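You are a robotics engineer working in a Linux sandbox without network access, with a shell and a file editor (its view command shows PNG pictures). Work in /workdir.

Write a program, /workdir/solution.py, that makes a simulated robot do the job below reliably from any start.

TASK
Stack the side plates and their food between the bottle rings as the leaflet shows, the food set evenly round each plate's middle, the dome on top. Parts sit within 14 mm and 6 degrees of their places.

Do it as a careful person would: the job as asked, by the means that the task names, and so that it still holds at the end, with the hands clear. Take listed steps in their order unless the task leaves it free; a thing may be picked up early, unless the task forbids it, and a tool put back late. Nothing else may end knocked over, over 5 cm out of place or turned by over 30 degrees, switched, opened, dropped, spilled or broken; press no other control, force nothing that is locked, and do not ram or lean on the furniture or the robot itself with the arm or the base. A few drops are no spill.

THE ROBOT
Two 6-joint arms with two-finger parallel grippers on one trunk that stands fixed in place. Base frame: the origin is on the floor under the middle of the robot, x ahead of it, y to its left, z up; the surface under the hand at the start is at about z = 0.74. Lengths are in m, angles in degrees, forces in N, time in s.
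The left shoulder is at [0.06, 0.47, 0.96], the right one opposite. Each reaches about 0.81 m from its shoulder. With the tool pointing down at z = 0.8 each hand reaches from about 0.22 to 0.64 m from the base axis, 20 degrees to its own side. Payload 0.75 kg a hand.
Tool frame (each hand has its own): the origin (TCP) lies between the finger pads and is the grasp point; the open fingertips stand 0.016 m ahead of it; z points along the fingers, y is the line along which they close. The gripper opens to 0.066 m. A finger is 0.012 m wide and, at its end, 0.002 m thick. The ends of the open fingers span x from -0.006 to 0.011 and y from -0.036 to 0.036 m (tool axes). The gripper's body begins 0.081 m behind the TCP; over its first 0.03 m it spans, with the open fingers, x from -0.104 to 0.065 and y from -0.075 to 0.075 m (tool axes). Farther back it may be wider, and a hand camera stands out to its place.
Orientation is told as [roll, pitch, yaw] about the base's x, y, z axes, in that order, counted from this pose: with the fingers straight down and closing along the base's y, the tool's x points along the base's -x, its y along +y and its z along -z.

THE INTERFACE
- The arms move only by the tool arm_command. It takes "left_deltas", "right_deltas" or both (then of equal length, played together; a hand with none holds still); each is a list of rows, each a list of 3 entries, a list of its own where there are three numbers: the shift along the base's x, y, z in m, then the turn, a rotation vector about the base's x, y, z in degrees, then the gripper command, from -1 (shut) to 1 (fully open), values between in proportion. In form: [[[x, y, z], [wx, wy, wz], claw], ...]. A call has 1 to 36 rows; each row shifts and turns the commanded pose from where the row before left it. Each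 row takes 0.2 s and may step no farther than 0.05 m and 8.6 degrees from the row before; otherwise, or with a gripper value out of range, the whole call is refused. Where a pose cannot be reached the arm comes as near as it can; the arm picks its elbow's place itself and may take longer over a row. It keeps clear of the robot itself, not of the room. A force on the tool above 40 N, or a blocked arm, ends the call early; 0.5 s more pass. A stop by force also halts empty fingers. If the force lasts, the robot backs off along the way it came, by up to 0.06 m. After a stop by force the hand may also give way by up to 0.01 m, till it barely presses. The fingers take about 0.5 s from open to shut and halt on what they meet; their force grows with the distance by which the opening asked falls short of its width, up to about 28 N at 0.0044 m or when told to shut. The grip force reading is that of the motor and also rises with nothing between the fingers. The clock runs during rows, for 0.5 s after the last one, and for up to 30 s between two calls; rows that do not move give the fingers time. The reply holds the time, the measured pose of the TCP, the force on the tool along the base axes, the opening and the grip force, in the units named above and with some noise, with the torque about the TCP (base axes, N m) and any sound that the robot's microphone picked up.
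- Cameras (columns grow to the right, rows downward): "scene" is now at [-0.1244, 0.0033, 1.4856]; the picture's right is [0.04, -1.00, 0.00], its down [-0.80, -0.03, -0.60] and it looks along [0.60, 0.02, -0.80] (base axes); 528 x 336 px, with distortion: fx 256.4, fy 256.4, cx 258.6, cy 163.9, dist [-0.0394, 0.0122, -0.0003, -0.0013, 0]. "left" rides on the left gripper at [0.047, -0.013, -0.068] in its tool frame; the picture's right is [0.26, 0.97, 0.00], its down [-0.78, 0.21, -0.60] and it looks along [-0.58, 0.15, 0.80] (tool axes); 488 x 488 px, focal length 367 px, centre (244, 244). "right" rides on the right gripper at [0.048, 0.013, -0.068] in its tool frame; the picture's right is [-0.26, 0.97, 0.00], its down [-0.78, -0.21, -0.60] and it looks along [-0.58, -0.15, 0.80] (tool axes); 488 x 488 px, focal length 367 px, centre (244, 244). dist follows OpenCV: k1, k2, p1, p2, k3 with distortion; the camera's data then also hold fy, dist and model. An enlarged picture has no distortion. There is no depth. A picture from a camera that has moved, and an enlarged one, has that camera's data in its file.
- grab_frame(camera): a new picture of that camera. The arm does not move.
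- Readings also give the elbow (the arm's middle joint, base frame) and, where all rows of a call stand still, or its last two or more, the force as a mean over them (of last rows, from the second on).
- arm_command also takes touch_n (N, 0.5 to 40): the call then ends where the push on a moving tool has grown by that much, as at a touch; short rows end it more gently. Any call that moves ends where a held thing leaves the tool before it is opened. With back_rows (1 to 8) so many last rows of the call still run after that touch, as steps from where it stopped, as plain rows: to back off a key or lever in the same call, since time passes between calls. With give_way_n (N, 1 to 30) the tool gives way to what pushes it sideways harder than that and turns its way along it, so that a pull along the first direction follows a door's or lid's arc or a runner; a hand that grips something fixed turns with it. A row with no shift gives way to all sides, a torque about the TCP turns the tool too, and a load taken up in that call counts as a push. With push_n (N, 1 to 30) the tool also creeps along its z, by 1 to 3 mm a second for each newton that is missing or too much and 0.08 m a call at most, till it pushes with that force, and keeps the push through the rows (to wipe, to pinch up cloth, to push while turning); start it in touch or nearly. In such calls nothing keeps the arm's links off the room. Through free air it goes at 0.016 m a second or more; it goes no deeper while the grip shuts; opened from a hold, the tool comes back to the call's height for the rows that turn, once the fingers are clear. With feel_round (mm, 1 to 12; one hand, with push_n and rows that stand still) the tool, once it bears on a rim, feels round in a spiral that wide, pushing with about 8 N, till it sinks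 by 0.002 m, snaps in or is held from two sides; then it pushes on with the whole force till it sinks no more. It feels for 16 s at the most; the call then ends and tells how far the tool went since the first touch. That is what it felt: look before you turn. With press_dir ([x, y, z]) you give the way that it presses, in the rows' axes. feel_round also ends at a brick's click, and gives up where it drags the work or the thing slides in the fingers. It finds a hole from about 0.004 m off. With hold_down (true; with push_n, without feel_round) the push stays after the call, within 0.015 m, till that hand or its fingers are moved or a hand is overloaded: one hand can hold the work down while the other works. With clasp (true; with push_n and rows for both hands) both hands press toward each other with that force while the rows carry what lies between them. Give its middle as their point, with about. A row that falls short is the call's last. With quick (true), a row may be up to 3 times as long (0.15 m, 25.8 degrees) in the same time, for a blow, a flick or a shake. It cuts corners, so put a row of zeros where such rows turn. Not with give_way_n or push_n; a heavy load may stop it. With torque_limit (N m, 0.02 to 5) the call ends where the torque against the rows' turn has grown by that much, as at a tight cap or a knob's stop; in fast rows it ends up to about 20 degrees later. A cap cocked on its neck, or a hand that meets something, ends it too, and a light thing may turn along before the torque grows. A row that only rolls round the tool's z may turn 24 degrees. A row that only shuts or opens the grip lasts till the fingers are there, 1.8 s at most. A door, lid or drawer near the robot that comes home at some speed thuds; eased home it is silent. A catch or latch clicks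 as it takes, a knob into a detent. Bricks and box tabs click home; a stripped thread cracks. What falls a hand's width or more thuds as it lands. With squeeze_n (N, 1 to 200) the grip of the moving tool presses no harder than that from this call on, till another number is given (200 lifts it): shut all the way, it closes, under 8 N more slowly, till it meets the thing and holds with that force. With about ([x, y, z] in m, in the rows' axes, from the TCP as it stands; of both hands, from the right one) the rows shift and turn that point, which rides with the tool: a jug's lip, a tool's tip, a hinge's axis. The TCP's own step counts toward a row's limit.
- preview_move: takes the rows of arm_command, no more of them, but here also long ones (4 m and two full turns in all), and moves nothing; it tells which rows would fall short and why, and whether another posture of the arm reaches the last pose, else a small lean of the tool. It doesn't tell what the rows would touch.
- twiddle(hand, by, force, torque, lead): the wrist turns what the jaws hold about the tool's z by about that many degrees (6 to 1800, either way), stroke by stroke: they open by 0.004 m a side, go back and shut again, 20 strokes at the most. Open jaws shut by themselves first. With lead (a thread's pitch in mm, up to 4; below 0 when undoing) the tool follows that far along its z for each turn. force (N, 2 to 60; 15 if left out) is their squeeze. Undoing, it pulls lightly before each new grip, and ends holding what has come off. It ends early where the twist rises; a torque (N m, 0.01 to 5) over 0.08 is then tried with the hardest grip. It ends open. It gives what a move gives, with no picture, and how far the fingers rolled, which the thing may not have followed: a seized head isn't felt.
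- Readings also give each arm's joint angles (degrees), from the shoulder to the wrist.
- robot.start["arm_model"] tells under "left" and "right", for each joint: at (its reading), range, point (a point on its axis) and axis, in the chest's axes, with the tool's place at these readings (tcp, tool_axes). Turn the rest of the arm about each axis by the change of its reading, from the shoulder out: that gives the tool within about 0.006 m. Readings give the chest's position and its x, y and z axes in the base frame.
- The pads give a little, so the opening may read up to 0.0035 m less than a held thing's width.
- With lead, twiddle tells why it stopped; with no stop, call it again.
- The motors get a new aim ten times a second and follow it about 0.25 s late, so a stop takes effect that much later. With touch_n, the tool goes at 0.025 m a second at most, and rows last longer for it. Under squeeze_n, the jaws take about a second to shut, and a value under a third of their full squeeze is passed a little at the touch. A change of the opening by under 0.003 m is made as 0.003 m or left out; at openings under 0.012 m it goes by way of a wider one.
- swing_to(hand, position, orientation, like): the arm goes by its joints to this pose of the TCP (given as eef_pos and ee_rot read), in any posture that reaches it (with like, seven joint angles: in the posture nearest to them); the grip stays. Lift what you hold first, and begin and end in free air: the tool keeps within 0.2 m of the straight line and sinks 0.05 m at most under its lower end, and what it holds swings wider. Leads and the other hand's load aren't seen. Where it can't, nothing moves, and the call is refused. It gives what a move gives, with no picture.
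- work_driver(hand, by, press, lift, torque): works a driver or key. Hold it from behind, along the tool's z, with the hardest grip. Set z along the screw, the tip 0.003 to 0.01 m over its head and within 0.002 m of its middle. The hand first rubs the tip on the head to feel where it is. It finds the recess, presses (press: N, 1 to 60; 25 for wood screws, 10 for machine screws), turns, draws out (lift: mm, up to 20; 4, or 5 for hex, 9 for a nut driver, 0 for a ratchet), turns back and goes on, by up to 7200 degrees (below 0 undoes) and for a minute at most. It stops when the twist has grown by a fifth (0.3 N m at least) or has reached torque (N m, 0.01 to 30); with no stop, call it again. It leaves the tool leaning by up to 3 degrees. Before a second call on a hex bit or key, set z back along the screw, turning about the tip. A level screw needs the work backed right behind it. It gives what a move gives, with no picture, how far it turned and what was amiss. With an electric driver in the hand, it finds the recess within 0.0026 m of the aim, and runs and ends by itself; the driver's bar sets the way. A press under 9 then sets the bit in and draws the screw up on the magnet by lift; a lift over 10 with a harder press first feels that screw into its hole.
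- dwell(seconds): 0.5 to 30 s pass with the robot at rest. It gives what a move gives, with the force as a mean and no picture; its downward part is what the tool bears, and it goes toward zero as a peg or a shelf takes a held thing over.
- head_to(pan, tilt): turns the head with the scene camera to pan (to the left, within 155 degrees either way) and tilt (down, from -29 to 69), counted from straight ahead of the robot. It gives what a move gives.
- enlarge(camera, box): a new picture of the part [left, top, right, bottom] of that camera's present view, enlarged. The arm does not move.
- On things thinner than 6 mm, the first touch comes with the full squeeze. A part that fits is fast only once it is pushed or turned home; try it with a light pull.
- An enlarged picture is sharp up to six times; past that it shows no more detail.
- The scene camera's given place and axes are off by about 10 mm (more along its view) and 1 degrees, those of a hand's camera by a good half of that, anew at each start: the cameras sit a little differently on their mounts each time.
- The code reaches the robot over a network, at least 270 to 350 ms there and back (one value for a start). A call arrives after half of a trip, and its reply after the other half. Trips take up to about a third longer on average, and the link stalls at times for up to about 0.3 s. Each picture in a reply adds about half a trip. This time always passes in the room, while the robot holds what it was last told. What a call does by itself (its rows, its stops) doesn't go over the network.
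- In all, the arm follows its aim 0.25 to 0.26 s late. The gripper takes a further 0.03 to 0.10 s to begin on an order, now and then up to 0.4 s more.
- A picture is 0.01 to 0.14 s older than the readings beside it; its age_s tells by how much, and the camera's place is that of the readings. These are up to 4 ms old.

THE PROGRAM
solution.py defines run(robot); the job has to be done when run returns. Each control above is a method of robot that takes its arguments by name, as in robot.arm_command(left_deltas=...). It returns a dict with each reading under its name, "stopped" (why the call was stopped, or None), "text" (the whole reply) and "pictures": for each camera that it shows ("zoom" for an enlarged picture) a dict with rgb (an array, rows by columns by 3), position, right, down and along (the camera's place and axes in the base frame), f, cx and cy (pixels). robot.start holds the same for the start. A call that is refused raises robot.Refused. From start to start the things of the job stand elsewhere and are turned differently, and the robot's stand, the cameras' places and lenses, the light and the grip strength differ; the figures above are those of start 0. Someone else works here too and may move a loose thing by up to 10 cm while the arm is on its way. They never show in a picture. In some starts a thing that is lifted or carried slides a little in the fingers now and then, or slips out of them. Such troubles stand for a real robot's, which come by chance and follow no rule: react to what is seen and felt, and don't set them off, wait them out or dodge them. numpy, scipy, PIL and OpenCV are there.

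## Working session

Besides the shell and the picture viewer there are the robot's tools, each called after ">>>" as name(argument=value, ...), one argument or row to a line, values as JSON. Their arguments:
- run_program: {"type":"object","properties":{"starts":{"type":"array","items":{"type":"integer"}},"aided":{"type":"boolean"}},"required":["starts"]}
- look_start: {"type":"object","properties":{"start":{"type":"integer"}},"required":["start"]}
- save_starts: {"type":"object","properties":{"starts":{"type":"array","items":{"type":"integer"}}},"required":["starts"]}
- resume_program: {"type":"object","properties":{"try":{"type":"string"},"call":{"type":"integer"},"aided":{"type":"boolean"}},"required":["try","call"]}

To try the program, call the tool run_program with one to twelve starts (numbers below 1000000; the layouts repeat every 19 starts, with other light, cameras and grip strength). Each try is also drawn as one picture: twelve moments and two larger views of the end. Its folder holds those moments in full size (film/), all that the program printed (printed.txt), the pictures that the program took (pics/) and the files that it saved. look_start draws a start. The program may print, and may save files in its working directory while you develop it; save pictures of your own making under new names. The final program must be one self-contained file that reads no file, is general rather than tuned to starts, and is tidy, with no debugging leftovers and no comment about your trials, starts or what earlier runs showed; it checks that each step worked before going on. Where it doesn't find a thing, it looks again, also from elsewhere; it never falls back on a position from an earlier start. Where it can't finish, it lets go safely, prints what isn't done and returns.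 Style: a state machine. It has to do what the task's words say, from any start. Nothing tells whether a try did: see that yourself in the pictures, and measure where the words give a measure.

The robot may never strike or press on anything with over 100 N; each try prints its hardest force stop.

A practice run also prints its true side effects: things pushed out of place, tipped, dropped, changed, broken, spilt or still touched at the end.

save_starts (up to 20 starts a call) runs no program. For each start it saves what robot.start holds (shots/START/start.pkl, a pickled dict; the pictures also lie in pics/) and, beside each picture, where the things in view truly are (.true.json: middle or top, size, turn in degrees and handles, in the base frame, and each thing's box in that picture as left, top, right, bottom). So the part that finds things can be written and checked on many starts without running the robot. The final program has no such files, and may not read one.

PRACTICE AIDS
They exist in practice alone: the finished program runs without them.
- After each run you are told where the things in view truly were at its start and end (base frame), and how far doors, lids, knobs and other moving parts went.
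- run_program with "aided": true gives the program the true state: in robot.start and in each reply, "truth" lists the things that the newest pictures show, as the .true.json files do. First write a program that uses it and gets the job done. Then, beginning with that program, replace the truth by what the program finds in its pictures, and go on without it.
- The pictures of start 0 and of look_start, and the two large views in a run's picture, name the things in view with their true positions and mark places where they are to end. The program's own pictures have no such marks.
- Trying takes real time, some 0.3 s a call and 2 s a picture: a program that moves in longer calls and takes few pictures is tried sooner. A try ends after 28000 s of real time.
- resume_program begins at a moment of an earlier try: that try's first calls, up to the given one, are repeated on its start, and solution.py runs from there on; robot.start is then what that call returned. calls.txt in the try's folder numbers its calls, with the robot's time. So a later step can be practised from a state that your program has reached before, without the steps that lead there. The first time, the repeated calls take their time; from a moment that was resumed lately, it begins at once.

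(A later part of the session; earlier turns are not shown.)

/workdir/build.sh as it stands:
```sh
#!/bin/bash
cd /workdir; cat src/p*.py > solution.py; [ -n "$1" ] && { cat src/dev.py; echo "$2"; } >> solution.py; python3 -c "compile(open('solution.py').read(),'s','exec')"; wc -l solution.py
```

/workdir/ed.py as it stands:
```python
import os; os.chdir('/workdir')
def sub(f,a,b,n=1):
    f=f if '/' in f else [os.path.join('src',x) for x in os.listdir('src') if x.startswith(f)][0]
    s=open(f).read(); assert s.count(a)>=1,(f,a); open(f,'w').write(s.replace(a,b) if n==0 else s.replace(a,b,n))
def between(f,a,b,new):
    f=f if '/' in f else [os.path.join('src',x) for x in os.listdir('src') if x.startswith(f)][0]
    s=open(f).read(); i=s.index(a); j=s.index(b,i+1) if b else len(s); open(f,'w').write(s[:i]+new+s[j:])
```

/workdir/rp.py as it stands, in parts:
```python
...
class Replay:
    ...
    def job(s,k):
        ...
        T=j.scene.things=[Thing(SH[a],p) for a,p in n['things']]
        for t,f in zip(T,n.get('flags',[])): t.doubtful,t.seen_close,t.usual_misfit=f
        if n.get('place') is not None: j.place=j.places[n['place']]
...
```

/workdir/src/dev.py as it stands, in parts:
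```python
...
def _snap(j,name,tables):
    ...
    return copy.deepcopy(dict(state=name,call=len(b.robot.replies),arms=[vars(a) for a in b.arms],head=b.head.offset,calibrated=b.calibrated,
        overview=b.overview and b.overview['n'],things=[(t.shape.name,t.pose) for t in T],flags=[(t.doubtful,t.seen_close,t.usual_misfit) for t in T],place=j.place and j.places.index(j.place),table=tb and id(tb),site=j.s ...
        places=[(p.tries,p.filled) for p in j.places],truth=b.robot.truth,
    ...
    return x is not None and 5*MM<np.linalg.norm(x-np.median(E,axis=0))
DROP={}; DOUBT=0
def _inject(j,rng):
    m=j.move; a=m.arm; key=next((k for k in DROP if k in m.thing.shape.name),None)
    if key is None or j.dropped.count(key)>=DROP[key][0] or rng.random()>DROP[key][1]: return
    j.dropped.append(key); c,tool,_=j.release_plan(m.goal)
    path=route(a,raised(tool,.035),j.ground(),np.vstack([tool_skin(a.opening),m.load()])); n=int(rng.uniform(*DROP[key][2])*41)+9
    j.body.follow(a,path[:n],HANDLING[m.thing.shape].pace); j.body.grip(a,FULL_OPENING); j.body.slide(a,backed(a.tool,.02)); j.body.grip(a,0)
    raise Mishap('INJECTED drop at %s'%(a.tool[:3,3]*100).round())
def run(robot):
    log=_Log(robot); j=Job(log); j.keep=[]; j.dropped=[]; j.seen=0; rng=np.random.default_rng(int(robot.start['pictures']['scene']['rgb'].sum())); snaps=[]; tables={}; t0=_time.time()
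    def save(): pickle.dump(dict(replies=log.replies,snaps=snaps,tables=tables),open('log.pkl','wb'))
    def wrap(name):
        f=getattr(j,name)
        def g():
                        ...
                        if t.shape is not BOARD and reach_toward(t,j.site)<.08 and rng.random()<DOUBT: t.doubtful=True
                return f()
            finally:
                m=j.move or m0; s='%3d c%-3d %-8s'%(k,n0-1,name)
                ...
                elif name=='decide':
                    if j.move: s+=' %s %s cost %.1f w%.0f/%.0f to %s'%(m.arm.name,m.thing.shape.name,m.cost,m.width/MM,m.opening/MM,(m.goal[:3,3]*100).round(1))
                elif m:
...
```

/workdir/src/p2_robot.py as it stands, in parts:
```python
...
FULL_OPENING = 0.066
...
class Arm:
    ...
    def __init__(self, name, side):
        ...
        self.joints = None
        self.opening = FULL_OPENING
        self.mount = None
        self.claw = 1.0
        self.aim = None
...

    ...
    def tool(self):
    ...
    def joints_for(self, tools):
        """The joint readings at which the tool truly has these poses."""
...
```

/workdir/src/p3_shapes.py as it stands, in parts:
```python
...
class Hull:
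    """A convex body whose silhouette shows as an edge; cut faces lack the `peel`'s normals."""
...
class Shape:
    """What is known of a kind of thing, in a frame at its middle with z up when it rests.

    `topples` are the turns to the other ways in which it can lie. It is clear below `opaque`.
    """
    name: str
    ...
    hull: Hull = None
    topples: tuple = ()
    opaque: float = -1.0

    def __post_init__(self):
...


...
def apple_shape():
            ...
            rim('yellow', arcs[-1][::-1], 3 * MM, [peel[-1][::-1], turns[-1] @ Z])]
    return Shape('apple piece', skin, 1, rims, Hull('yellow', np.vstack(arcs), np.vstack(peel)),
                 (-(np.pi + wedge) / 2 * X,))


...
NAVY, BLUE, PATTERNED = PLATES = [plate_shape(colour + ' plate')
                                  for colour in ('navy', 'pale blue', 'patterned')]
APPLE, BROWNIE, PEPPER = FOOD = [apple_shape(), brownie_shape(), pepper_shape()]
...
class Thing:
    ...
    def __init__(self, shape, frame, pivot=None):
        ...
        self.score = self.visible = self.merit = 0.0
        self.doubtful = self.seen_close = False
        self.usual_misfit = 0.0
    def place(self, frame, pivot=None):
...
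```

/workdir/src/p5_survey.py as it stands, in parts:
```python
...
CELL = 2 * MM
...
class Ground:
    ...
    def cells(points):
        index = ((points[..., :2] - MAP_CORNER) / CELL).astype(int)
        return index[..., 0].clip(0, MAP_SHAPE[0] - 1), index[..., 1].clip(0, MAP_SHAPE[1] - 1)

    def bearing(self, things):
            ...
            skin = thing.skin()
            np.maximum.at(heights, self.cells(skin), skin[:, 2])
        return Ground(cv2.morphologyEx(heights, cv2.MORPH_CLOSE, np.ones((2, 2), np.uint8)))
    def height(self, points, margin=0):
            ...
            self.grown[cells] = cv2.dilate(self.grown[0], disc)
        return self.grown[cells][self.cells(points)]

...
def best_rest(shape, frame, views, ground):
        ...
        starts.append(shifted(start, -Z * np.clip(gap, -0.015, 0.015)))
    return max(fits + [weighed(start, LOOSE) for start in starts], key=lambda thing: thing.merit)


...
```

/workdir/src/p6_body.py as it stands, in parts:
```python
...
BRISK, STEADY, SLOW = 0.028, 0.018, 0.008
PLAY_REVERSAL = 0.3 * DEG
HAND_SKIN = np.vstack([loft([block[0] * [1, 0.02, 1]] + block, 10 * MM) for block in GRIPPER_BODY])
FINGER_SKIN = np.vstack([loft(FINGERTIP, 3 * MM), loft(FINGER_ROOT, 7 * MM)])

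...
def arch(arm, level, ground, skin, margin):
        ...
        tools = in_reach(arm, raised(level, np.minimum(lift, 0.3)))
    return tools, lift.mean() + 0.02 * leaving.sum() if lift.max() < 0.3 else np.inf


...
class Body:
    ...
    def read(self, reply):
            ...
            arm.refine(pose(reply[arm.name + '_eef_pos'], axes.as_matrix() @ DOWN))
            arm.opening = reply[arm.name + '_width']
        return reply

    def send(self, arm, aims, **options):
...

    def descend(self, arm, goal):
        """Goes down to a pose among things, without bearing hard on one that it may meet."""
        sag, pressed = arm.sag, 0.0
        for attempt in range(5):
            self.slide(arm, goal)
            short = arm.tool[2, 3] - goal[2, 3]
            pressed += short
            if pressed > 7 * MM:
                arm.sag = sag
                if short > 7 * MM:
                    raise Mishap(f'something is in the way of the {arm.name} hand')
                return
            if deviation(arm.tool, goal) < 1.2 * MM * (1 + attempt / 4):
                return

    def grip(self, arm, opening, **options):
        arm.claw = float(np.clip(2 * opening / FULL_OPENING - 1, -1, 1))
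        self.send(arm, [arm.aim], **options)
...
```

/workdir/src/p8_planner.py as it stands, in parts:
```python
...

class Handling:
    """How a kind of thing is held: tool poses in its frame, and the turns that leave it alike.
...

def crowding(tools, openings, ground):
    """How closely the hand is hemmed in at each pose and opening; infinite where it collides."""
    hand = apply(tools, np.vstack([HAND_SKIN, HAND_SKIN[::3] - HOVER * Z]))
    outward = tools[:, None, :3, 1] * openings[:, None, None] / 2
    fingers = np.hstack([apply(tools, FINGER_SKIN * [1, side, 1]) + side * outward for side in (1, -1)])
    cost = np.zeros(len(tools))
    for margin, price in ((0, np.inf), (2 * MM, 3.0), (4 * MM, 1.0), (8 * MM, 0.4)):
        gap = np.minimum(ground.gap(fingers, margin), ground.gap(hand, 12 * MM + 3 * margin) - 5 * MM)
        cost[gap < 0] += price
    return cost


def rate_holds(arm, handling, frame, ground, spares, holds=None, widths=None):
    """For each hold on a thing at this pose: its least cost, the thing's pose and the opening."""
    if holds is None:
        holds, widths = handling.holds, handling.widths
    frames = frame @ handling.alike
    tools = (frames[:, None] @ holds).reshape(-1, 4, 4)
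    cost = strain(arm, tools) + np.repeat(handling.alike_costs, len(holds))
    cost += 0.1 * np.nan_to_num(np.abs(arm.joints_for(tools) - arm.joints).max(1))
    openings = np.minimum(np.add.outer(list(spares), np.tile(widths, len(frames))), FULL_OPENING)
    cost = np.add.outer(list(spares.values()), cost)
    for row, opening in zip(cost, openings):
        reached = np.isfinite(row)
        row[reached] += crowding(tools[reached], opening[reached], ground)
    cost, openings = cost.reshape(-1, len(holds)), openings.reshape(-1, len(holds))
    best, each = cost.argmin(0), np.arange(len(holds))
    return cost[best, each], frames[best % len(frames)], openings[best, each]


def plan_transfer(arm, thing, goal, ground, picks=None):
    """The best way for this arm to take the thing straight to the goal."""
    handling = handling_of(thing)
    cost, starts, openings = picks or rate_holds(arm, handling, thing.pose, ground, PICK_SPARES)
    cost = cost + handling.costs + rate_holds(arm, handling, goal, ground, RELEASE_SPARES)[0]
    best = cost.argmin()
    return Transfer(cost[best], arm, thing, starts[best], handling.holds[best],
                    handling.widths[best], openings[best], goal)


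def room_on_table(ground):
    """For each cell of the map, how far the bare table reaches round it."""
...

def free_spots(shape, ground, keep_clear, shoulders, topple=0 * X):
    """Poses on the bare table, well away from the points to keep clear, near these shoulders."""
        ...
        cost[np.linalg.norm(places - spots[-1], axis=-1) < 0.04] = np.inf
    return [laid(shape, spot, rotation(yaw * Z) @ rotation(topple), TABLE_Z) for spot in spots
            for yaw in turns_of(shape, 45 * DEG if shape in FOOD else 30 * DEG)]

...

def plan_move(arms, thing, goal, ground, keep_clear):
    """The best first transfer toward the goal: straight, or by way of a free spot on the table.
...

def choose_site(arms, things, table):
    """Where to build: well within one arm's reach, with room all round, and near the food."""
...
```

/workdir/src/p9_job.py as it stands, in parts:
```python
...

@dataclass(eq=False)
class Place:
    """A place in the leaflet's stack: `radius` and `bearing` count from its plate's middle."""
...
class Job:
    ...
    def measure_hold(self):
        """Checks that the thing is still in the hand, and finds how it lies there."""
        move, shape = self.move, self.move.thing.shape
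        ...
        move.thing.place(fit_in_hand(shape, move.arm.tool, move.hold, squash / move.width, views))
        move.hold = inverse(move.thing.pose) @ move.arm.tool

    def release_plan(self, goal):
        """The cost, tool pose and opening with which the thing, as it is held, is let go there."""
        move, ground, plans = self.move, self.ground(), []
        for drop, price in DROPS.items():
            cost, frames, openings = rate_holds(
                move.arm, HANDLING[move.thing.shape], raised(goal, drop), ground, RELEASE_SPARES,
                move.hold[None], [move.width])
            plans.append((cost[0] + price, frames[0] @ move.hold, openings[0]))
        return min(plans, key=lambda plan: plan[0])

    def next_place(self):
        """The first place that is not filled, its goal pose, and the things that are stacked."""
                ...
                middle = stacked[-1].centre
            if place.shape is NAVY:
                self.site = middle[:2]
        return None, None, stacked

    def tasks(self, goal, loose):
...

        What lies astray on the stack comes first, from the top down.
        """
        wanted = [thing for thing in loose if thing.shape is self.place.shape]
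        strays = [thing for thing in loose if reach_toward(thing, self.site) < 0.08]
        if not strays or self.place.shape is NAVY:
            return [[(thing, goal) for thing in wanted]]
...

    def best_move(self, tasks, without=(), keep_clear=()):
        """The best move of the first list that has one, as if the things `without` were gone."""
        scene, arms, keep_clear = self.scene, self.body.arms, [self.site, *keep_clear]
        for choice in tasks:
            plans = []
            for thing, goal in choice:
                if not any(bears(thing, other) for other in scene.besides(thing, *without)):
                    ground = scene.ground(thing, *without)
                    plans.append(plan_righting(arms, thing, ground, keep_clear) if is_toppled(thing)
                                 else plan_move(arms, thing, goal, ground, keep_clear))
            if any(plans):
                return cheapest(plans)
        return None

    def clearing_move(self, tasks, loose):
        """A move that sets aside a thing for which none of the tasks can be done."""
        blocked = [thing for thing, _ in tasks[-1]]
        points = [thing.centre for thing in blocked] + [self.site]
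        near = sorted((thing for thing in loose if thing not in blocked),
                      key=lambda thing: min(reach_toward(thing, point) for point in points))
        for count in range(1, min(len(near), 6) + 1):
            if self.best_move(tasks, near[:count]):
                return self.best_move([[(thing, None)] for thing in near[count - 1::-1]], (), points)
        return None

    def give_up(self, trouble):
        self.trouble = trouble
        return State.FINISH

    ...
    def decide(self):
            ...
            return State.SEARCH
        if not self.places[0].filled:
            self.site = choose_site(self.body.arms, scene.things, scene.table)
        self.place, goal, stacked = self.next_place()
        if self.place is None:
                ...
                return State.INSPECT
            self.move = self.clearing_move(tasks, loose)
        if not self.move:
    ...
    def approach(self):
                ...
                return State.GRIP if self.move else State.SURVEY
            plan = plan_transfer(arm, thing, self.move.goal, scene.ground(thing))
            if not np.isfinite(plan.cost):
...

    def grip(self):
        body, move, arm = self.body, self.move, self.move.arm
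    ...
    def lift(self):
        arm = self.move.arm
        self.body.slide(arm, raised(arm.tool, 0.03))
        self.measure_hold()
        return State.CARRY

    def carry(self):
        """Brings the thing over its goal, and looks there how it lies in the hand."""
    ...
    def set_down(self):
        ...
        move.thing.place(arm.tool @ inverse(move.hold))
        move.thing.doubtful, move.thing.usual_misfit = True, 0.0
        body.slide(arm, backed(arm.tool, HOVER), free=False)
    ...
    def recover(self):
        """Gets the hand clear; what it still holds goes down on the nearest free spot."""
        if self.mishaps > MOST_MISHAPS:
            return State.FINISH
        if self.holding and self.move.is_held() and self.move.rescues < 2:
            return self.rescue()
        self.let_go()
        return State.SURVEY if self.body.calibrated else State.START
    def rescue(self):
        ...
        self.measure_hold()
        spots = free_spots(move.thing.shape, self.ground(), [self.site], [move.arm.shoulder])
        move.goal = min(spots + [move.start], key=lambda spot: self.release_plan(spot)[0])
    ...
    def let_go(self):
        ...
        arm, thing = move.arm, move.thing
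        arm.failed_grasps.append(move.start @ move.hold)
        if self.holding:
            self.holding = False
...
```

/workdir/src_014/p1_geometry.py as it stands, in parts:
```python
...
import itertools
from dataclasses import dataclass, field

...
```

```bash
cd /workdir && cat > t_m.py <<'E'
from rp import *
for d in sorted(glob.glob('runs/01[46]_*')):
    if not os.path.exists(d+'/log.pkl'): continue
    R=Replay(os.path.abspath(d)); out=[]
    for k,n in enumerate(R.snaps[:-2]):
        if n['state']!='lift' or R.snaps[k+1]['state']!='carry': continue
        m=n['move']; m2=R.snaps[k+1]['move']; nm=n['things'][m['thing']][0]
        if 'plate' not in nm: continue
        tw=twist_between(inverse(m['hold']),inverse(m2['hold']))
        out.append('%s %.0f/%.0f z%.1f%s'%(nm[:3],np.linalg.norm(tw[3:])/DEG,m2['droop']/DEG,(m['hold']@[0,0,.016,1])[2]/MM,'' if R.snaps[k+2]['state']=='set_down' else ' LOST'))
    print(d[5:],' | '.join(out))
E
python3 t_m.py
```

```text
Traceback (most recent call last):
  File "/workdir/t_m.py", line 10, in <module>
    out.append('%s %.0f/%.0f z%.1f%s'%(nm[:3],np.linalg.norm(tw[3:])/DEG,m2['droop']/DEG,(m['hold']@[0,0,.016,1])[2]/MM,'' if R.snaps[k+2]['state']=='set_down' else ' LOST'))
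                                                                         ~~^^^^^^^^^
KeyError: 'droop'
```

```bash
cd /workdir && sed -i "s/m2\['droop'\]/m2.get('droop',0)/" t_m.py && python3 t_m.py
```

```text
014_start0 nav 0/0 z-1.8
014_start10 nav 2/0 z-1.7 | pal 0/0 z-1.6 | pal 0/0 z-1.8 | pat 1/0 z-0.1
014_start11 nav 2/0 z-2.0 | pal 2/0 z-2.4 | pal 6/0 z-0.9 | pat 1/0 z-1.3
014_start3 nav 4/0 z-1.7 | pal 1/0 z-2.5 | pal 1/0 z-2.0 | pat 0/0 z-1.5
014_start5 nav 1/0 z-1.7 | pal 1/0 z-1.3 | pal 2/0 z-1.3 | pat 7/0 z-3.2 | pat 1/0 z-1.0 | pat 1/0 z-2.9
014_start7 nav 1/0 z-1.9 | nav 15/0 z-1.6 | nav 2/0 z-0.9 | nav 1/0 z-1.1 | pal 6/0 z-1.8 | pal 2/0 z-1.9 | pat 18/0 z-1.3
016_start38 nav 1/2 z-3.6 | pal 2/4 z-4.0 | pal 1/3 z-3.0 | pat 1/1 z-3.8 LOST | pat 4/3 z-3.5
016_start42 nav 0/1 z-4.3 | pal 1/1 z-4.7 | pal 1/3 z-4.2 | pat 2/1 z-4.5
016_start44 nav 2/0 z-3.5 | pal 1/0 z-4.8 | pal 2/3 z-3.5 | pat 2/0 z-3.6
016_start45 nav 0/1 z-4.1
016_start46 nav 1/3 z-4.1
016_start49 nav 9/1 z-4.6 LOST | nav 10/1 z-4.8 LOST | nav 9/5 z-5.3 LOST | nav 0/0 z-6.1 LOST | nav 4/2 z-3.4
```

```bash
cd /workdir && cp -r src src_016 && cat > e8.py <<'E'
from ed import *
# ---- shapes: twin
sub('p3','''    `topples` are the turns to the other ways in which it can lie. It is clear below `opaque`.
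''','''    `topples` are the turns to the other ways in which it can lie, and `twin` turns it over
    onto a like face. It is clear below `opaque`.
''')
sub('p3','''    topples: tuple = ()
''','''    topples: tuple = ()
    twin: np.ndarray = None
''')
sub('p3','''    return Shape('apple piece', skin, 1, rims, Hull('yellow', np.vstack(arcs), np.vstack(peel)),
                 (-(np.pi + wedge) / 2 * X,))''','''    twin = pose(core) @ turn(np.pi * rotation(wedge / 2 * X) @ Y) @ pose(-core)
    return Shape('apple piece', skin, 1, rims, Hull('yellow', np.vstack(arcs), np.vstack(peel)),
                 (-(np.pi + wedge) / 2 * X,), twin)''')
sub('p3','self.doubtful = self.seen_close = False','self.doubtful = self.seen_close = self.trapped = False')
sub('p5','''    return max(fits + [weighed(start, LOOSE) for start in starts], key=lambda thing: thing.merit)
''','''    best = max(fits + [weighed(start, LOOSE) for start in starts], key=lambda thing: thing.merit)
    if shape.twin is not None and (best.pose @ shape.twin - best.pose)[2, 2] > 0.15:
        best.place(best.pose @ shape.twin)
    return best
''')
# ---- body
sub('p2','''        self.opening = FULL_OPENING
''','''        self.opening = FULL_OPENING
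        self.upward_force = 0.0
''')
sub('p6','''            arm.opening = reply[arm.name + '_width']
''','''            arm.opening = reply[arm.name + '_width']
            arm.upward_force = reply[arm.name + '_ft_force'][2]
''')
between('p6','    def descend(','    def grip(','''    def descend(self, arm, goal):
        """Goes down to a pose among things, and eases off from one that it comes to bear on."""
        sag, pressed = arm.sag, 0.0
        for attempt in range(5):
            self.slide(arm, goal)
            short = arm.tool[2, 3] - goal[2, 3]
            pressed += short
            if pressed > 7 * MM or (attempt and arm.upward_force > BEARING_FORCE):
                arm.sag = sag
                self.slide(arm, raised(arm.tool, MM), free=False)
                if short > 7 * MM:
                    raise Mishap(f'something is in the way of the {arm.name} hand')
                return
            if deviation(arm.tool, goal) < 1.2 * MM * (1 + attempt / 4):
                return

''')
sub('p6','PLAY_REVERSAL = 0.3 * DEG\n','PLAY_REVERSAL = 0.3 * DEG\nBEARING_FORCE = 7.0\n')
sub('p6','''    return tools, lift.mean() + 0.02 * leaving.sum() if lift.max() < 0.3 else np.inf
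''','''    brink = ground.height(tools[:, :3, 3] - 0.04 * X) == FLOOR
    price = lift.mean() + 0.02 * leaving.sum() + 0.1 * brink.mean()
    return tools, price if lift.max() < 0.3 else np.inf
''')
# ---- planner
between('p8','class Handling:','@dataclass\nclass Transfer','''def holds_for(grips, leans=LEANS):
    """The tool's pose, the width and the cost for each of these grips at each lean.

    A grip is (fingertips' middle in mm, yaw of the closing line from y, roll, width in mm, cost).
    """
    holds = []
    for (tips, yaw, roll, width, cost), lean in itertools.product(grips, np.array(leans) * DEG):
        upright = pose(np.array(tips) * MM, rotation(yaw * DEG * Z) @ DOWN) @ turn(roll * DEG * X)
        pad = backed(upright, 8 * MM * np.cos(lean) + 6 * MM * abs(np.sin(lean))) @ turn(lean * Y)
        holds += [(pad @ turn(flip * Z) @ pose(-PAD), width * MM, cost + (lean / (30 * DEG)) ** 2)
                  for flip in (0, np.pi)]
    return holds


class Handling:
    """How a kind of thing is held: tool poses in its frame, and the turns that leave it alike."""

    def __init__(self, holds, squeeze, pace, turns, rolls=(0,)):
        self.holds, self.widths, self.costs = map(np.array, zip(*holds))
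        self.squeeze, self.pace = squeeze, pace
        alike = list(itertools.product(np.arange(turns) * 2 * np.pi / turns, np.array(rolls) * DEG))
        self.alike = np.array([turn(yaw * Z) @ turn(roll * X) for yaw, roll in alike])
        self.alike_costs = np.array([(roll / (30 * DEG)) ** 2 for _, roll in alike])

    def widened(self, holds):
        other = copy.copy(self)
        other.holds, other.widths, other.costs = map(
            np.array, zip(*zip(self.holds, self.widths, self.costs), *holds))
        return other


HANDLING = {
    **dict.fromkeys(PLATES, Handling(
        holds_for([((0, 87.2, -4.2), 0, 25, 3.8, 0), ((0, 88.5, -1.5), 0, 25, 3.8, 3)], (0,)),
        200, STEADY, 36)),
    RING: Handling(holds_for([((0, 64.3, 6), 0, 0, 2, 0)]), 200, BRISK, 4),
    DOME: Handling(holds_for([((0, 0, 37), yaw, 0, 41, 0) for yaw in range(0, 90, 15)]),
                   14, STEADY, 4),
    APPLE: Handling(holds_for([((0, -0.5, -10), 0, 6, 28, 0), ((0, 0, -6), 0, 10, 27, 2.5),
                               ((0, -5, -11), 90, 0, 56, 4)]), 6, BRISK, 1),
    BROWNIE: Handling(holds_for([((0, 0, z), yaw, 0, width, cost)
                                 for yaw, width in ((90, 45), (0, 34))
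                                 for z, cost in ((-6, 0), (0, 1))]), 3.5, BRISK, 2),
    PEPPER: Handling(holds_for([((6, 0, -6.5), 0, 0, 27, 0), ((6, 0, -2.5), 0, 0, 27, 1.5)]),
                     6, BRISK, 1, rolls=(0, 15, -15, 30, -30)),
}


def tipping_axis(thing):
    """The level axis about which a piece has toppled, or along which it lies."""
    topple = topple_of(thing.shape, thing.pose)
    return unit(thing.pose[:3, :3] @ (topple if topple.any() else X) * [1, 1, 0])


def pinches(thing):
    """Level holds on a piece as it lies, wherever its sides stand opposite each other."""
    skin = (thing.skin(2) - thing.centre) / MM
    floor = skin[:, 2].min() + 2
    axis, grips = tipping_axis(thing), []
    for yaw in np.arctan2(axis[1], axis[0]) / DEG + np.arange(0, 180, 15):
        local = skin[skin[:, 2] > floor] @ rotation(yaw * DEG * Z)
        width = np.ptp(local[:, 1])
        near = local[local[:, 1] < local[:, 1].min() + 1.2, None]
        far = local[local[:, 1] > local[:, 1].max() - 1.2]
        skew = np.linalg.norm((near - far)[..., ::2], axis=-1)
        middle = rotation(yaw * DEG * Z) @ ((near + far) / 2)[skew < skew.min() + 2].mean(0)
        if width < 59 and skew.min() < 0.3 * width:
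            for depth in (11, 6):
                tips = np.r_[middle[:2], max(middle[2] - depth, floor)]
                shallow = 0.3 * (11 - middle[2] + tips[2])
                grips.append((tips, yaw, 0, width, 5 + (6 * skew.min() / width) ** 2 + shallow))
    level = inverse(thing.pose) @ pose(thing.centre)
    return [(level @ hold, width, cost)
            for hold, width, cost in holds_for(grips, (0, 20, -20, 35, -35, 45, -45, 55, -55))]


def is_askew(thing):
    return thing.shape in FOOD and tilt(thing.pose) > 10 * DEG


def handling_of(thing):
    handling = HANDLING[thing.shape]
    return handling.widened(pinches(thing)) if is_askew(thing) else handling


''')
between('p8','def plan_transfer(','def room_on_table','''class Pickup:
    """The ways in which one arm can take a thing from where it lies."""

    def __init__(self, arm, thing, ground):
        self.arm, self.thing, self.ground = arm, thing, ground
        self.handling = handling_of(thing)
        costs, self.starts, self.openings = self.rate(thing.pose, PICK_SPARES)
        self.costs = costs + self.handling.costs

    def rate(self, frame, spares):
        return rate_holds(self.arm, self.handling, frame, self.ground, spares)

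    def transfer(self, goal):
        """The best of them for taking it straight to the goal."""
        costs = self.costs + self.rate(goal, RELEASE_SPARES)[0]
        best = costs.argmin()
        return Transfer(costs[best], self.arm, self.thing, self.starts[best],
                        self.handling.holds[best], self.handling.widths[best],
                        self.openings[best], goal)


''')
sub('p8','def free_spots(shape, ground, keep_clear, shoulders, topple=0 * X):','def free_spots(shape, ground, keep_clear, shoulders, axes=np.eye(3)):')
sub('p8','''    return [laid(shape, spot, rotation(yaw * Z) @ rotation(topple), TABLE_Z) for spot in spots
            for yaw in turns_of(shape, 45 * DEG if shape in FOOD else 30 * DEG)]''','''    yaws = np.arange(8) * np.pi / 4 if shape in FOOD else turns_of(shape, 30 * DEG)
    return [laid(shape, spot, rotation(yaw * Z) @ axes, TABLE_Z) for spot in spots for yaw in yaws]''')
between('p8','def plan_move(','def choose_site','''def plan_aside(pickups, keep_clear, axes):
    """The best transfer to a free spot on the table, with these axes at any yaw."""
    return cheapest(pickup.transfer(spot) for pickup in pickups if np.isfinite(pickup.costs.min())
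                    for spot in free_spots(pickup.thing.shape, pickup.ground, keep_clear,
                                           [pickup.arm.shoulder], axes))


def plan_toward(pickups, goal, keep_clear, axes):
    """The best first transfer toward the goal: straight, or by way of a free spot on the table."""
    plans = [pickup.transfer(goal) for pickup in pickups]
    for first, second in itertools.product(pickups, pickups):
        ends = second.rate(goal, RELEASE_SPARES)[0] + second.handling.costs + RELAY_COST
        if first.costs.min() + ends.min() < min(plan.cost for plan in plans):
            shoulders = [first.arm.shoulder, second.arm.shoulder]
            for spot in free_spots(first.thing.shape, first.ground, keep_clear, shoulders, axes):
                plans.append(first.transfer(spot))
                if np.isfinite(plans[-1].cost):
                    plans[-1].cost += (second.rate(spot, PICK_SPARES)[0] + ends).min()
    return cheapest(plans)


def plan_righting(pickups, keep_clear):
    """The best first transfer toward tipping a toppled piece so far that it drops flat."""
    thing = pickups[0].thing
    axis, axes = tipping_axis(thing), thing.pose[:3, :3]
    topple = np.arctan2(np.cross(Z, axes[:, 2]) @ axis, axes[2, 2]) % (2 * np.pi)
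    rest = 0.3 * np.linalg.norm(topple_of(thing.shape, thing.pose))
    tipped, plans = rotation((rest - topple) * axis) @ axes, []
    for pickup in pickups:
        spots = free_spots(thing.shape, pickup.ground, keep_clear, [pickup.arm.shoulder], tipped)
        spots.sort(key=lambda spot: pickup.transfer(spot).cost)
        plans += [plan_toward(pickups, spot, keep_clear, axes) for spot in spots[:2]]
    return cheapest(plans)


def plan_move(arms, thing, goal, ground, keep_clear):
    """The best first transfer of a thing toward its goal; without one it is only set aside."""
    pickups = [Pickup(arm, thing, ground) for arm in arms]
    if is_toppled(thing):
        plan = plan_righting(pickups, keep_clear)
    elif goal is None:
        plan = plan_aside(pickups, keep_clear, np.eye(3))
    else:
        plan = plan_toward(pickups, goal, keep_clear, np.eye(3))
    if plan is None and is_askew(thing):
        return plan_aside(pickups, keep_clear, thing.pose[:3, :3])
    return plan


''')
# ---- job
sub('p9','''        """Checks that the thing is still in the hand, and finds how it lies there."""''','''        """Checks that the thing is in the hand, and finds how far it has swung in the fingers."""''')
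sub('p9','''        move.hold = inverse(move.thing.pose) @ move.arm.tool

''','''        before, move.hold = move.hold, inverse(move.thing.pose) @ move.arm.tool
        return np.linalg.norm(twist_between(before, move.hold)[3:])

''')
sub('p9','''            if place.shape is NAVY:
                self.site = middle[:2]
''','')
sub('p9','''    def next_place(self):''','''    def building_site(self):
        """The lowest plate's middle once it is in use, else the best place for that plate."""
        scene, navy = self.scene, self.scene.of(NAVY)[0]
        if self.places[0].filled and (np.linalg.norm(navy.centre[:2] - self.site) < 0.035
                                      or any(bears(navy, other) for other in scene.besides(navy))):
            return navy.centre[:2]
        return choose_site(self.body.arms, scene.things, scene.table)

    def next_place(self):''')
sub('p9','''        if not self.places[0].filled:
            self.site = choose_site(self.body.arms, scene.things, scene.table)
''','''        self.site = self.building_site()
''')
sub('p9','''        What lies astray on the stack comes first, from the top down.''','''        What lies astray on the stack, or is trapped by it, comes first, from the top down.''')
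sub('p9','strays = [thing for thing in loose if reach_toward(thing, self.site) < 0.08]','strays = [thing for thing in loose\n                  if thing.trapped or reach_toward(thing, self.site) < 0.08]')
between('p9','    def best_move(','    def give_up','''    def best_move(self, tasks, without=(), keep_clear=()):
        """The best move of the first list that has one, as if the things `without` were gone."""
        scene, arms, keep_clear = self.scene, self.body.arms, [self.site, *keep_clear]
        for choice in tasks:
            move = cheapest(
                plan_move(arms, thing, goal, scene.ground(thing, *without), keep_clear)
                for thing, goal in choice
                if not any(bears(thing, other) for other in scene.besides(thing, *without)))
            if move:
                return move
        return None

    def clearing_move(self, tasks, loose, stacked):
        """A move that sets aside a thing, if need be off the stack, that blocks all the tasks."""
        blocked = [thing for thing, _ in tasks[-1]]
        points = [thing.centre for thing in blocked] + [self.site]
        near = sorted((thing for thing in loose if thing not in blocked),
                      key=lambda thing: min(reach_toward(thing, point) for point in points))[:6]
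        suspects = near + sorted(stacked, key=lambda thing: -thing.centre[2])
        for count in range(1, len(suspects) + 1):
            if self.best_move(tasks, suspects[:count]):
                for thing in blocked:
                    thing.trapped |= count > len(near)
                culprits = suspects[len(near):count] or suspects[count - 1::-1]
                return self.best_move([[(thing, None)] for thing in culprits], (), points)
        return None

''')
sub('p9','self.clearing_move(tasks, loose)','self.clearing_move(tasks, loose, stacked)')
sub('p9','plan = plan_transfer(arm, thing, self.move.goal, scene.ground(thing))','plan = Pickup(arm, thing, scene.ground(thing)).transfer(self.move.goal)')
sub('p9','''        arm = self.move.arm
        self.body.slide(arm, raised(arm.tool, 0.03))
        self.measure_hold()
''','''        arm, shape = self.move.arm, self.move.thing.shape
        self.body.slide(arm, raised(arm.tool, 0.03))
        if self.measure_hold() > (6 + self.mishaps / 2) * DEG and shape in PLATES:
            raise Mishap(f'the {shape.name} hangs loosely in the fingers')
''')
sub('p9','move.thing.doubtful, move.thing.usual_misfit = True, 0.0','move.thing.doubtful, move.thing.trapped, move.thing.usual_misfit = True, False, 0.0')
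sub('p9','''        if self.mishaps > MOST_MISHAPS:
            return State.FINISH
''','''        if self.mishaps > MOST_MISHAPS:
            return State.FINISH
        if self.move:
            self.move.arm.failed_grasps.append(self.move.start @ self.move.hold)
''')
sub('p9','''        arm.failed_grasps.append(move.start @ move.hold)
        if self.holding:''','''        if self.holding:''')
between('p9','        spots = free_spots(move.thing.shape','        return State.CARRY\n\n    def let_go','''        shape, frame, spots = move.thing.shape, move.thing.pose, [move.start]
        for axes in [np.eye(3)] + [frame[:3, :3]] * is_askew(move.thing):
            spots += free_spots(shape, self.ground(), [self.site], [move.arm.shoulder], axes)
        move.goal = min(spots, key=lambda spot: self.release_plan(spot)[0]
                        + 10 * np.linalg.norm((spot - frame)[:3, 3]))
''')
E
python3 e8.py && ./build.sh && cat > t_d.py <<'E'
from rp import *
for d,k in (('016_start45',36),('016_start46',36)):
    R=Replay(d); j=R.job(k); t=[t for t in j.scene.things if is_toppled(t)][0]
    if (t.pose@APPLE.twin-t.pose)[2,2]>.15: t.place(t.pose@APPLE.twin)
    print(d,t.pose.round(3),j.site,t.skin()[:,2].min(),tilt(t.pose)/DEG)
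    P=pinches(t); print([( '%.0f'%(w/MM),'%.1f'%c, ((t.pose@h@[0,0,.016,1])[2]/MM).round(1)) for h,w,c in P[::18]])
    t0=time.time(); print(j.decide(),time.time()-t0); m=j.move
    if m: print(m.arm.name,m.thing.shape.name,m.cost,m.width,m.opening,'\n',m.start@m.hold,'\n',m.goal@m.hold,'\n',m.goal,tilt(m.goal)/DEG)
E
python3 t_d.py
```

```text
2341 solution.py
016_start45 [[-0.626  0.212 -0.75   0.473]
 [ 0.747  0.438 -0.5   -0.643]
 [ 0.223 -0.874 -0.433  0.755]
 [ 0.     0.     0.     1.   ]] [ 0.5219 -0.5944] 0.7452285198887906 115.65324640402412
[('33', '7.0', np.float64(746.9)), ('33', '7.0', np.float64(746.9)), ('36', '7.2', np.float64(746.9)), ('36', '7.2', np.float64(746.9)), ('50', '8.3', np.float64(746.9)), ('50', '9.5', np.float64(751.0)), ('54', '5.9', np.float64(748.6)), ('54', '7.4', np.float64(753.6)), ('57', '5.0', np.float64(752.4)), ('57', '6.5', np.float64(757.4)), ('57', '5.0', np.float64(755.1)), ('57', '6.5', np.float64(760.1)), ('57', '5.0', np.float64(755.1)), ('57', '6.5', np.float64(760.1)), ('54', '6.1', np.float64(750.9)), ('54', '7.6', np.float64(755.9)), ('36', '8.3', np.float64(746.9)), ('36', '8.3', np.float64(746.9))]
State.APPROACH 69.79812121391296
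right apple piece 19.744250173363383 0.05700375787700827 0.066 
 [[-0.7663 -0.6424  0.      0.4804]
 [-0.6424  0.7663  0.     -0.6407]
 [ 0.     -0.     -1.      0.7711]
 [ 0.      0.      0.      1.    ]] 
 [[-0.6424  0.7663 -0.      0.5314]
 [ 0.7663  0.6424 -0.     -0.2983]
 [ 0.     -0.     -1.      0.7659]
 [ 0.      0.      0.      1.    ]] 
 [[ 0.7471  0.4381 -0.4999  0.529 ]
 [ 0.6263 -0.2122  0.7501 -0.291 ]
 [ 0.2226 -0.8735 -0.4329  0.7501]
 [ 0.      0.      0.      1.    ]] 115.65324640402412
016_start46 [[-0.679 -0.224 -0.699  0.518]
 [ 0.649  0.26  -0.714 -0.578]
 [ 0.342 -0.939 -0.031  0.757]
 [ 0.     0.     0.     1.   ]] [ 0.4227 -0.6269] 0.7422456982821313 91.79286311279897
[('28', '5.0', np.float64(749.7)), ('28', '6.5', np.float64(754.7)), ('54', '6.1', np.float64(748.2)), ('54', '7.6', np.float64(753.2)), ('56', '5.2', np.float64(748.9)), ('56', '6.7', np.float64(753.9)), ('56', '5.0', np.float64(750.9)), ('56', '6.5', np.float64(755.9)), ('56', '5.1', np.float64(752.1)), ('56', '6.6', np.float64(757.1)), ('53', '6.1', np.float64(754.0)), ('53', '7.6', np.float64(759.0))]
State.APPROACH 27.79556655883789
right apple piece 9.057880432775153 0.0563709331914497 0.066 
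 [[ 0.6494  0.7228  0.2364  0.5251]
 [ 0.6792 -0.6911  0.2472 -0.5755]
 [ 0.342   0.     -0.9397  0.7672]
 [ 0.      0.      0.      1.    ]] 
 [[-0.5961  0.6911  0.4088  0.4826]
 [ 0.5699  0.7228 -0.3909 -0.3202]
 [-0.5656  0.     -0.8247  0.7603]
 [ 0.      0.      0.      1.    ]] 
 [[-0.8505  0.302   0.4306  0.489 ]
 [-0.4869 -0.7617 -0.4275 -0.331 ]
 [ 0.1989 -0.5732  0.7949  0.7599]
 [ 0.      0.      0.      1.    ]] 37.35486635161654
```

```bash
cd /workdir && cat > e8.py <<'E'
from ed import *
between('p8','    def transfer(self, goal):','def room_on_table','''    def transfer(self, goal):
        """The best of them for taking it straight to the goal."""
        usable = self.costs.argsort()[:max(1, np.isfinite(self.costs).sum())]
        holds, widths = self.handling.holds[usable], self.handling.widths[usable]
        costs = self.costs[usable] + rate_holds(self.arm, self.handling, goal, self.ground,
                                                RELEASE_SPARES, holds, widths)[0]
        best = costs.argmin()
        return Transfer(costs[best], self.arm, self.thing, self.starts[usable[best]], holds[best],
                        widths[best], self.openings[usable[best]], goal)


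''')
sub('src/dev.py',"DROP={}; DOUBT=0","DROP={}; DOUBT=0; UNTIL=None; TIP=0")
sub('src/dev.py',"j.body.follow(a,path[:n],HANDLING[m.thing.shape].pace); j.body.grip(a,FULL_OPENING); j.body.slide(a,backed(a.tool,.02)); j.body.grip(a,0)",
"""j.body.follow(a,path[:n],HANDLING[m.thing.shape].pace)
    if m.thing.shape in FOOD and rng.random()<TIP:
        f=a.tool@inverse(m.hold); j.body.slide(a,raised(a.tool,.045),STEADY)
        for ang in (70,60,50):
            ax=f[:3,:3]@(-X if m.thing.shape is APPLE else [X,Y,-X,-Y][rng.integers(4)]); L=line(a.tool,nudged(a.tool,np.r_[0,0,0,ax*ang*DEG])); q=a.joints_for(L)
            if within_limits(q).all() and np.abs(np.diff(q,axis=0)).max()<35*DEG and j.ground().gap(apply(L,tool_skin(.066)),.01).min()>0: j.body.follow(a,L,STEADY); break
    j.body.grip(a,FULL_OPENING); j.body.slide(a,backed(a.tool,.03)); j.body.grip(a,0)""")
sub('src/dev.py',"                return f()\n","                st=f()\n                if name=='decide' and UNTIL and j.place and j.places.index(j.place)>=UNTIL: j.move=None; return State.FINISH\n                return st\n")
sub('src/dev.py',"if key is None or j.dropped","if key is None or is_toppled(m.thing) or j.dropped")
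sub('src/dev.py',"flags=[(t.doubtful,t.seen_close,t.usual_misfit) for t in T]","flags=[(t.doubtful,t.seen_close,t.usual_misfit,t.trapped) for t in T]")
sub('src/dev.py',"(m.goal[:3,3]*100).round(1))","(m.goal[:3,3]*100).round(1))+' tilt %.0f>%.0f'%(tilt(m.start)/DEG,tilt(m.goal)/DEG)")
sub('/workdir/rp.py',"t.doubtful,t.seen_close,t.usual_misfit=f","t.doubtful,t.seen_close,t.usual_misfit,t.trapped=(*f,False)[:4]")
E
python3 e8.py && python3 t_d.py | grep -E "State|apple" ; (timeout 560 python3 t_right.py 0 > v/r0.txt 2>&1 &) ; timeout 500 python3 t_right.py 1 > v/r1.txt 2>&1; cat v/r0.txt v/r1.txt
```

```text
State.APPROACH 26.648483753204346
right apple piece 19.744250173363383 0.05700375787700827 0.066 
State.APPROACH 10.12539529800415
right apple piece 9.057880432775153 0.0563709331914497 0.066 
```

```bash
cd /workdir && cat t_plan.py | head -30; cat v/r0.txt; cat > t_m.py <<'E'
from t_right import *
import cProfile,pstats
s=1; rng=np.random.default_rng(1)
job=mk(s); t0=time.time()
for sh in (APPLE,BROWNIE):
    t=job.scene.of(sh)[rng.integers(2)]
    t.place(laid(sh,t.centre,rotation(rng.uniform(-3,3)*Z)@rotation(sh.topples[rng.integers(len(sh.topples))]),TABLE_Z+.01))
def hook(j,m): print(m.thing.shape.name,m.cost,tilt(m.start)/DEG,tilt(m.goal)/DEG,time.time()-t0,flush=True)
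play(job,hook)
E
timeout 200 python3 t_m.py; ps aux | grep python | head
```

```text
from lib import *
def table_for(T,s):
    c=cell_centres(); h=np.full(MAP_SHAPE,TABLE_Z,np.float32); navy=[t for t in T if t.shape is NAVY][0]
    wall=-.67 if s in(4,5,9,10,13,15) else -.83; front=min(t.skin()[:,0].min() for t in T if t.shape is BOARD)-.1
    h[c[...,0]<front]=FLOOR; h[(c[...,1]<wall)|(c[...,1]>wall+1.34)]=WALL
    h[(c[...,0]>navy.centre[0]+.15)&(abs(c[...,1]-navy.centre[1]-.32)<.22)]=WALL
    return Ground(h)
if __name__=='__main__':
  ims=[]
  arms=[Arm('left',1),Arm('right',-1)]
  for a in arms: a.joints=a.solve(pose([.29,.36*a.side,1.16],DOWN))
  for s in range(19):
    T=true_things(full_truth(s)); tb=table_for(T,s); site=choose_site(arms,T,tb); g=tb.bearing(T)
    im=cv2.cvtColor(((g.grown[0]-.72)*2000).clip(0,255).astype(np.uint8),cv2.COLOR_GRAY2RGB)
    if site is not None:
        i,j=Ground.cells(site); cv2.circle(im,(int(j),int(i)),48,(255,0,0),2); print(s,site,np.linalg.norm(site-arms[1].shoulder[:2]).round(3),(room_on_table(tb.bearing([t for t in T if t.shape is not NAVY]))[i,j]-.0955).round(3))
    ims.append(np.ascontiguousarray(im[90:420,100:900][::-1,::-1]))
  mont(ims,4,'v/o.png',(480,198))
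navy plate 1.988181047576965 0.0 0.0 1.3850696086883545
apple piece 0.5534982409886366 8.537736462515939e-07 0.0 52.792105197906494
apple piece 3.851190186664656 0.0 0.0 128.35677480697632
apple piece 13.978650852554475 124.49999999999999 37.35000000002778 197.05094623565674
apple piece 0.47186910669703386 8.537736462515939e-07 0.0 197.77261877059937
bottle ring 1.9826369844609828 8.537736462515939e-07 0.0 198.92890429496765
agent     6913  0.0  0.0   4320  2656 ?        S    06:35   0:00 grep python
```

```bash
cd /workdir && cat > e8.py <<'E'
from ed import *
between('p8','class Handling:','HANDLING = {','''@dataclass
class Handling:
    """How a kind of thing is held, and by what `turns` and `rolls` its pose may differ."""
    holds: list
    squeeze: float
    pace: float
    turns: int
    rolls: tuple = (0,)

    def __post_init__(self):
        self.tools, self.widths, self.costs = map(np.array, zip(*self.holds))
        alike = list(itertools.product(np.arange(self.turns) * 2 * np.pi / self.turns,
                                       np.array(self.rolls) * DEG))
        self.alike = np.array([turn(yaw * Z) @ turn(roll * X) for yaw, roll in alike])
        self.alike_costs = np.array([(roll / (30 * DEG)) ** 2 for _, roll in alike])


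''')
sub('p1','from dataclasses import dataclass, field','from dataclasses import dataclass, field, replace')
sub('p8','(0, 20, -20, 35, -35, 45, -45, 55, -55)','(0, 20, -20, 36, -36, 48, -48)')
sub('p8','''    return handling.widened(pinches(thing)) if is_askew(thing) else handling''','''    return replace(handling, holds=handling.holds + pinches(thing)) if is_askew(thing) else handling''')
between('p8','def crowding(','def room_on_table','''def crowding(tools, openings, ground):
    """How closely the hand is hemmed in at each pose and opening; infinite where it collides."""
    hand = apply(tools, np.vstack([HAND_SKIN, HAND_SKIN[::3] - HOVER * Z]))
    outward = tools[:, None, :3, 1] * openings[:, None, None] / 2
    fingers = np.hstack([apply(tools, FINGER_SKIN * [1, side, 1]) + side * outward
                         for side in (1, -1)])
    cost, near = np.zeros(len(tools)), np.arange(len(tools))
    for margin, price in ((8 * MM, 0.4), (4 * MM, 1.0), (2 * MM, 3.0), (0, np.inf)):
        near = near[(ground.gap(fingers[near], margin) < 0)
                    | (ground.gap(hand[near], 12 * MM + 3 * margin) < 5 * MM)]
        cost[near] += price
    return cost


def rate_holds(arm, handling, frame, ground, spares, so_far):
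    """For each hold on a thing at this pose: its least cost, the thing's pose and the opening.

    The cost includes what the hold has cost `so_far`.
    """
    frames, count = frame @ handling.alike, len(handling.holds)
    tools = (frames[:, None] @ handling.tools).reshape(-1, 4, 4)
    cost = strain(arm, tools) + np.add.outer(handling.alike_costs, so_far).ravel()
    cost += 0.1 * np.nan_to_num(np.abs(arm.joints_for(tools) - arm.joints).max(1))
    openings = np.add.outer(list(spares), np.tile(handling.widths, len(frames)))
    openings = np.minimum(openings, FULL_OPENING)
    cost = np.add.outer(list(spares.values()), cost)
    for row, opening in zip(cost, openings):
        reached = np.isfinite(row)
        row[reached] += crowding(tools[reached], opening[reached], ground)
    cost, openings = cost.reshape(-1, count), openings.reshape(-1, count)
    best, each = cost.argmin(0), np.arange(count)
    return cost[best, each], frames[best % len(frames)], openings[best, each]


class Pickup:
    """The ways in which one arm can take a thing from where it lies."""

    def __init__(self, arm, thing, ground):
        self.arm, self.thing, self.ground = arm, thing, ground
        self.handling = handling_of(thing)
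        self.costs, self.starts, self.openings = rate_holds(
            arm, self.handling, thing.pose, ground, PICK_SPARES, self.handling.costs)

    def rate(self, frame, spares, so_far):
        return rate_holds(self.arm, self.handling, frame, self.ground, spares, so_far)[0]

    def spots(self, keep_clear, axes, *others):
        shoulders = [pickup.arm.shoulder for pickup in (self, *others)]
        return free_spots(self.thing.shape, self.ground, keep_clear, shoulders, axes)

    def transfer(self, goal):
        """The best of them for taking it straight to the goal."""
        costs = self.rate(goal, RELEASE_SPARES, self.costs)
        best = costs.argmin()
        return Transfer(costs[best], self.arm, self.thing, self.starts[best],
                        self.handling.tools[best], self.handling.widths[best],
                        self.openings[best], goal)


''')
between('p8','def plan_aside(','def choose_site','''def plan_aside(pickups, keep_clear, axes):
    """The best transfer to a free spot on the table, with these axes at any yaw."""
    return cheapest(pickup.transfer(spot) for pickup in pickups if np.isfinite(pickup.costs.min())
                    for spot in pickup.spots(keep_clear, axes))


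def plan_toward(goals, keep_clear, axes):
    """The best first transfer toward a goal: straight, or by way of a free spot on the table.

    `goals` lists the poses that will do for each pickup; `axes` are those at the free spot.
    """
    plans = [pickup.transfer(goal) for pickup in goals for goal in goals[pickup]]
    for second in filter(goals.get, goals):
        ends = np.min([second.rate(goal, RELEASE_SPARES, second.handling.costs + RELAY_COST)
                       for goal in goals[second]], 0)
        for first in goals:
            if first.costs.min() + ends.min() < min(plan.cost for plan in plans):
                for spot in first.spots(keep_clear, axes, second):
                    plans.append(first.transfer(spot))
                    plans[-1].cost += second.rate(spot, PICK_SPARES, ends + plans[-1].cost * 0).min()
    return cheapest(plans)


def tipped_up(thing):
    """The axes of a toppled piece when it is tipped back so far that it will drop flat."""
    axis, axes = tipping_axis(thing), thing.pose[:3, :3]
    topple = np.arctan2(np.cross(Z, axes[:, 2]) @ axis, axes[2, 2]) % (2 * np.pi)
    rest = 0.3 * np.linalg.norm(topple_of(thing.shape, thing.pose))
    return rotation((rest - topple) * axis) @ axes


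def plan_move(arms, thing, goal, ground, keep_clear):
    """The best first transfer of a thing toward its goal; without one it is only set aside."""
    pickups = [Pickup(arm, thing, ground) for arm in arms]
    level, as_it_lies = np.eye(3), thing.pose[:3, :3]
    if is_toppled(thing):
        goals = {pickup: pickup.spots(keep_clear, tipped_up(thing)) for pickup in pickups}
        plan = plan_toward(goals, keep_clear, as_it_lies)
    elif goal is None:
        plan = plan_aside(pickups, keep_clear, level)
    else:
        plan = plan_toward(dict.fromkeys(pickups, [goal]), keep_clear, level)
    if plan is None and is_askew(thing):
        return plan_aside(pickups, keep_clear, as_it_lies)
    return plan


''')
sub('p8','''                    plans[-1].cost += second.rate(spot, PICK_SPARES, ends + plans[-1].cost * 0).min()''','''                    plans[-1].cost = second.rate(spot, PICK_SPARES, plans[-1].cost + ends).min()''')
between('p9','        move, ground, plans = self.move, self.ground(), []','        return min(plans, key=lambda plan: plan[0])','''        move, ground, plans = self.move, self.ground(), []
        handling = replace(HANDLING[move.thing.shape], holds=[(move.hold, move.width, 0.0)])
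        for drop, price in DROPS.items():
            costs, frames, openings = rate_holds(move.arm, handling, raised(goal, drop), ground,
                                                 RELEASE_SPARES, [price])
            plans.append((costs[0], frames[0] @ move.hold, openings[0]))
''')
E
python3 e8.py && python3 t_d.py | grep -E "State|apple" ; (timeout 500 python3 t_right.py 0 > v/r0.txt 2>&1 &) ; timeout 500 python3 t_right.py 1 > v/r1.txt 2>&1; cat v/r0.txt v/r1.txt
```

```text
State.APPROACH 14.491753339767456
right apple piece 20.413515095187808 0.05700375787700827 0.066 
State.APPROACH 13.211265325546265
right apple piece 9.057880432775153 0.0563709331914497 0.066 
0 201s 19 naR=2 apR=1 apR=1 apRT20 apLU11 apR=4 riL>3 riR=1 paL>6 paR=2 brR=0 brRU8 brR=1 riL>3 riR=0 paR=2 peR=0 peR=4 doR=0 None
2 148s 17 naR=2 apR=1 apR=1 apRU13 apR=9 riR=3 paL>6 paR=2 brR=0 brRU8 brR=1 riL>4 riR=2 paR=2 peR=1 peR=2 doR=0 None
1 177s 17 naR=2 apR=1 apR=4 apRU14 apR=0 riR=2 paL>6 paR=2 brR=0 brRU9 brR=0 riL>4 riR=1 paR=2 peR=1 peR=1 doR=0 None
3 179s 18 naR=2 apR=1 apR=1 apRT20 apRU12 apR=9 riR=3 paL>6 paR=2 brR=0 brRU9 brR=1 riL>3 riR=1 paR=2 peR=0 peR=3 doR=0 None
5 134s 19 naR=2 apR=2 apR=10 apLU17 apL>11 apR=2 riL>5 riR=1 paL>6 paR=2 brR=0 brRU5 brR=2 riL>5 riR=1 paR=2 peR=1 peR=1 doR=0 None
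```

```bash
cd /workdir && pkill -f t_right; cat > t_m.py <<'E'
from rp import *
import cProfile,pstats
R=Replay('016_start45'); j=R.job(36)
cProfile.run('j.decide()','v/prof'); pstats.Stats('v/prof').sort_stats('tottime').print_stats(8); print(len(HAND_SKIN),len(FINGER_SKIN))
E
python3 t_m.py | tail -18; nproc; uptime
```

```text
         583592 function calls (583571 primitive calls) in 14.003 seconds

   Ordered by: internal time
   List reduced from 211 to 8 due to restriction <8>

   ncalls  tottime  percall  cumtime  percall filename:lineno(function)
     9278    5.607    0.001    7.446    0.001 /workdir/src/p5_survey.py:26(cells)
     9265    1.967    0.000    9.483    0.001 /workdir/src/p5_survey.py:38(height)
     3501    1.406    0.000    1.418    0.000 /workdir/src/p1_geometry.py:47(apply)
     1158    1.107    0.001   13.115    0.011 /workdir/src/p8_planner.py:163(crowding)
     9265    0.764    0.000   10.383    0.001 /workdir/src/p5_survey.py:50(gap)
    13934    0.719    0.000    0.719    0.000 {method 'astype' of 'numpy.ndarray' objects}
      386    0.203    0.001   13.866    0.036 /workdir/src/p8_planner.py:177(rate_holds)


1515 603
2
 06:45:31 up  6:46,  0 users,  load average: 1.74, 1.84, 1.52
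```

```bash
cd /workdir && cat > e8.py <<'E'
from ed import *
sub('p5','''        index = ((points[..., :2] - MAP_CORNER) / CELL).astype(int)
        return index[..., 0].clip(0, MAP_SHAPE[0] - 1), index[..., 1].clip(0, MAP_SHAPE[1] - 1)
''','''        """The index of each point's cell in the flattened map."""
        row, column = (((points[..., axis] - MAP_CORNER[axis]) / CELL).astype(np.int32)
                       .clip(0, MAP_SHAPE[axis] - 1) for axis in (0, 1))
        return row * MAP_SHAPE[1] + column
''')
sub('p5','np.maximum.at(heights, self.cells(skin), skin[:, 2])','np.maximum.at(heights.reshape(-1), self.cells(skin), skin[:, 2])')
sub('p5','return self.grown[cells][self.cells(points)]','return self.grown[cells].take(self.cells(points))')
E
python3 e8.py; grep -n "Ground.cells\|ground.cells" src/* ; python3 t_m.py | tail -16 | head -9; ./build.sh dev 'DROP={"apple":(3,.7,(.1,.9))}; TIP=.8; UNTIL=4'
```

```text
   Ordered by: internal time
   List reduced from 213 to 8 due to restriction <8>

   ncalls  tottime  percall  cumtime  percall filename:lineno(function)
     3501    1.257    0.000    1.266    0.000 /workdir/src/p1_geometry.py:47(apply)
    27834    1.027    0.000    1.687    0.000 /workdir/src/p5_survey.py:29(<genexpr>)
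     1158    0.876    0.001    5.296    0.005 /workdir/src/p8_planner.py:163(crowding)
     9265    0.535    0.000    0.535    0.000 {method 'take' of 'numpy.ndarray' objects}
2447 solution.py
```

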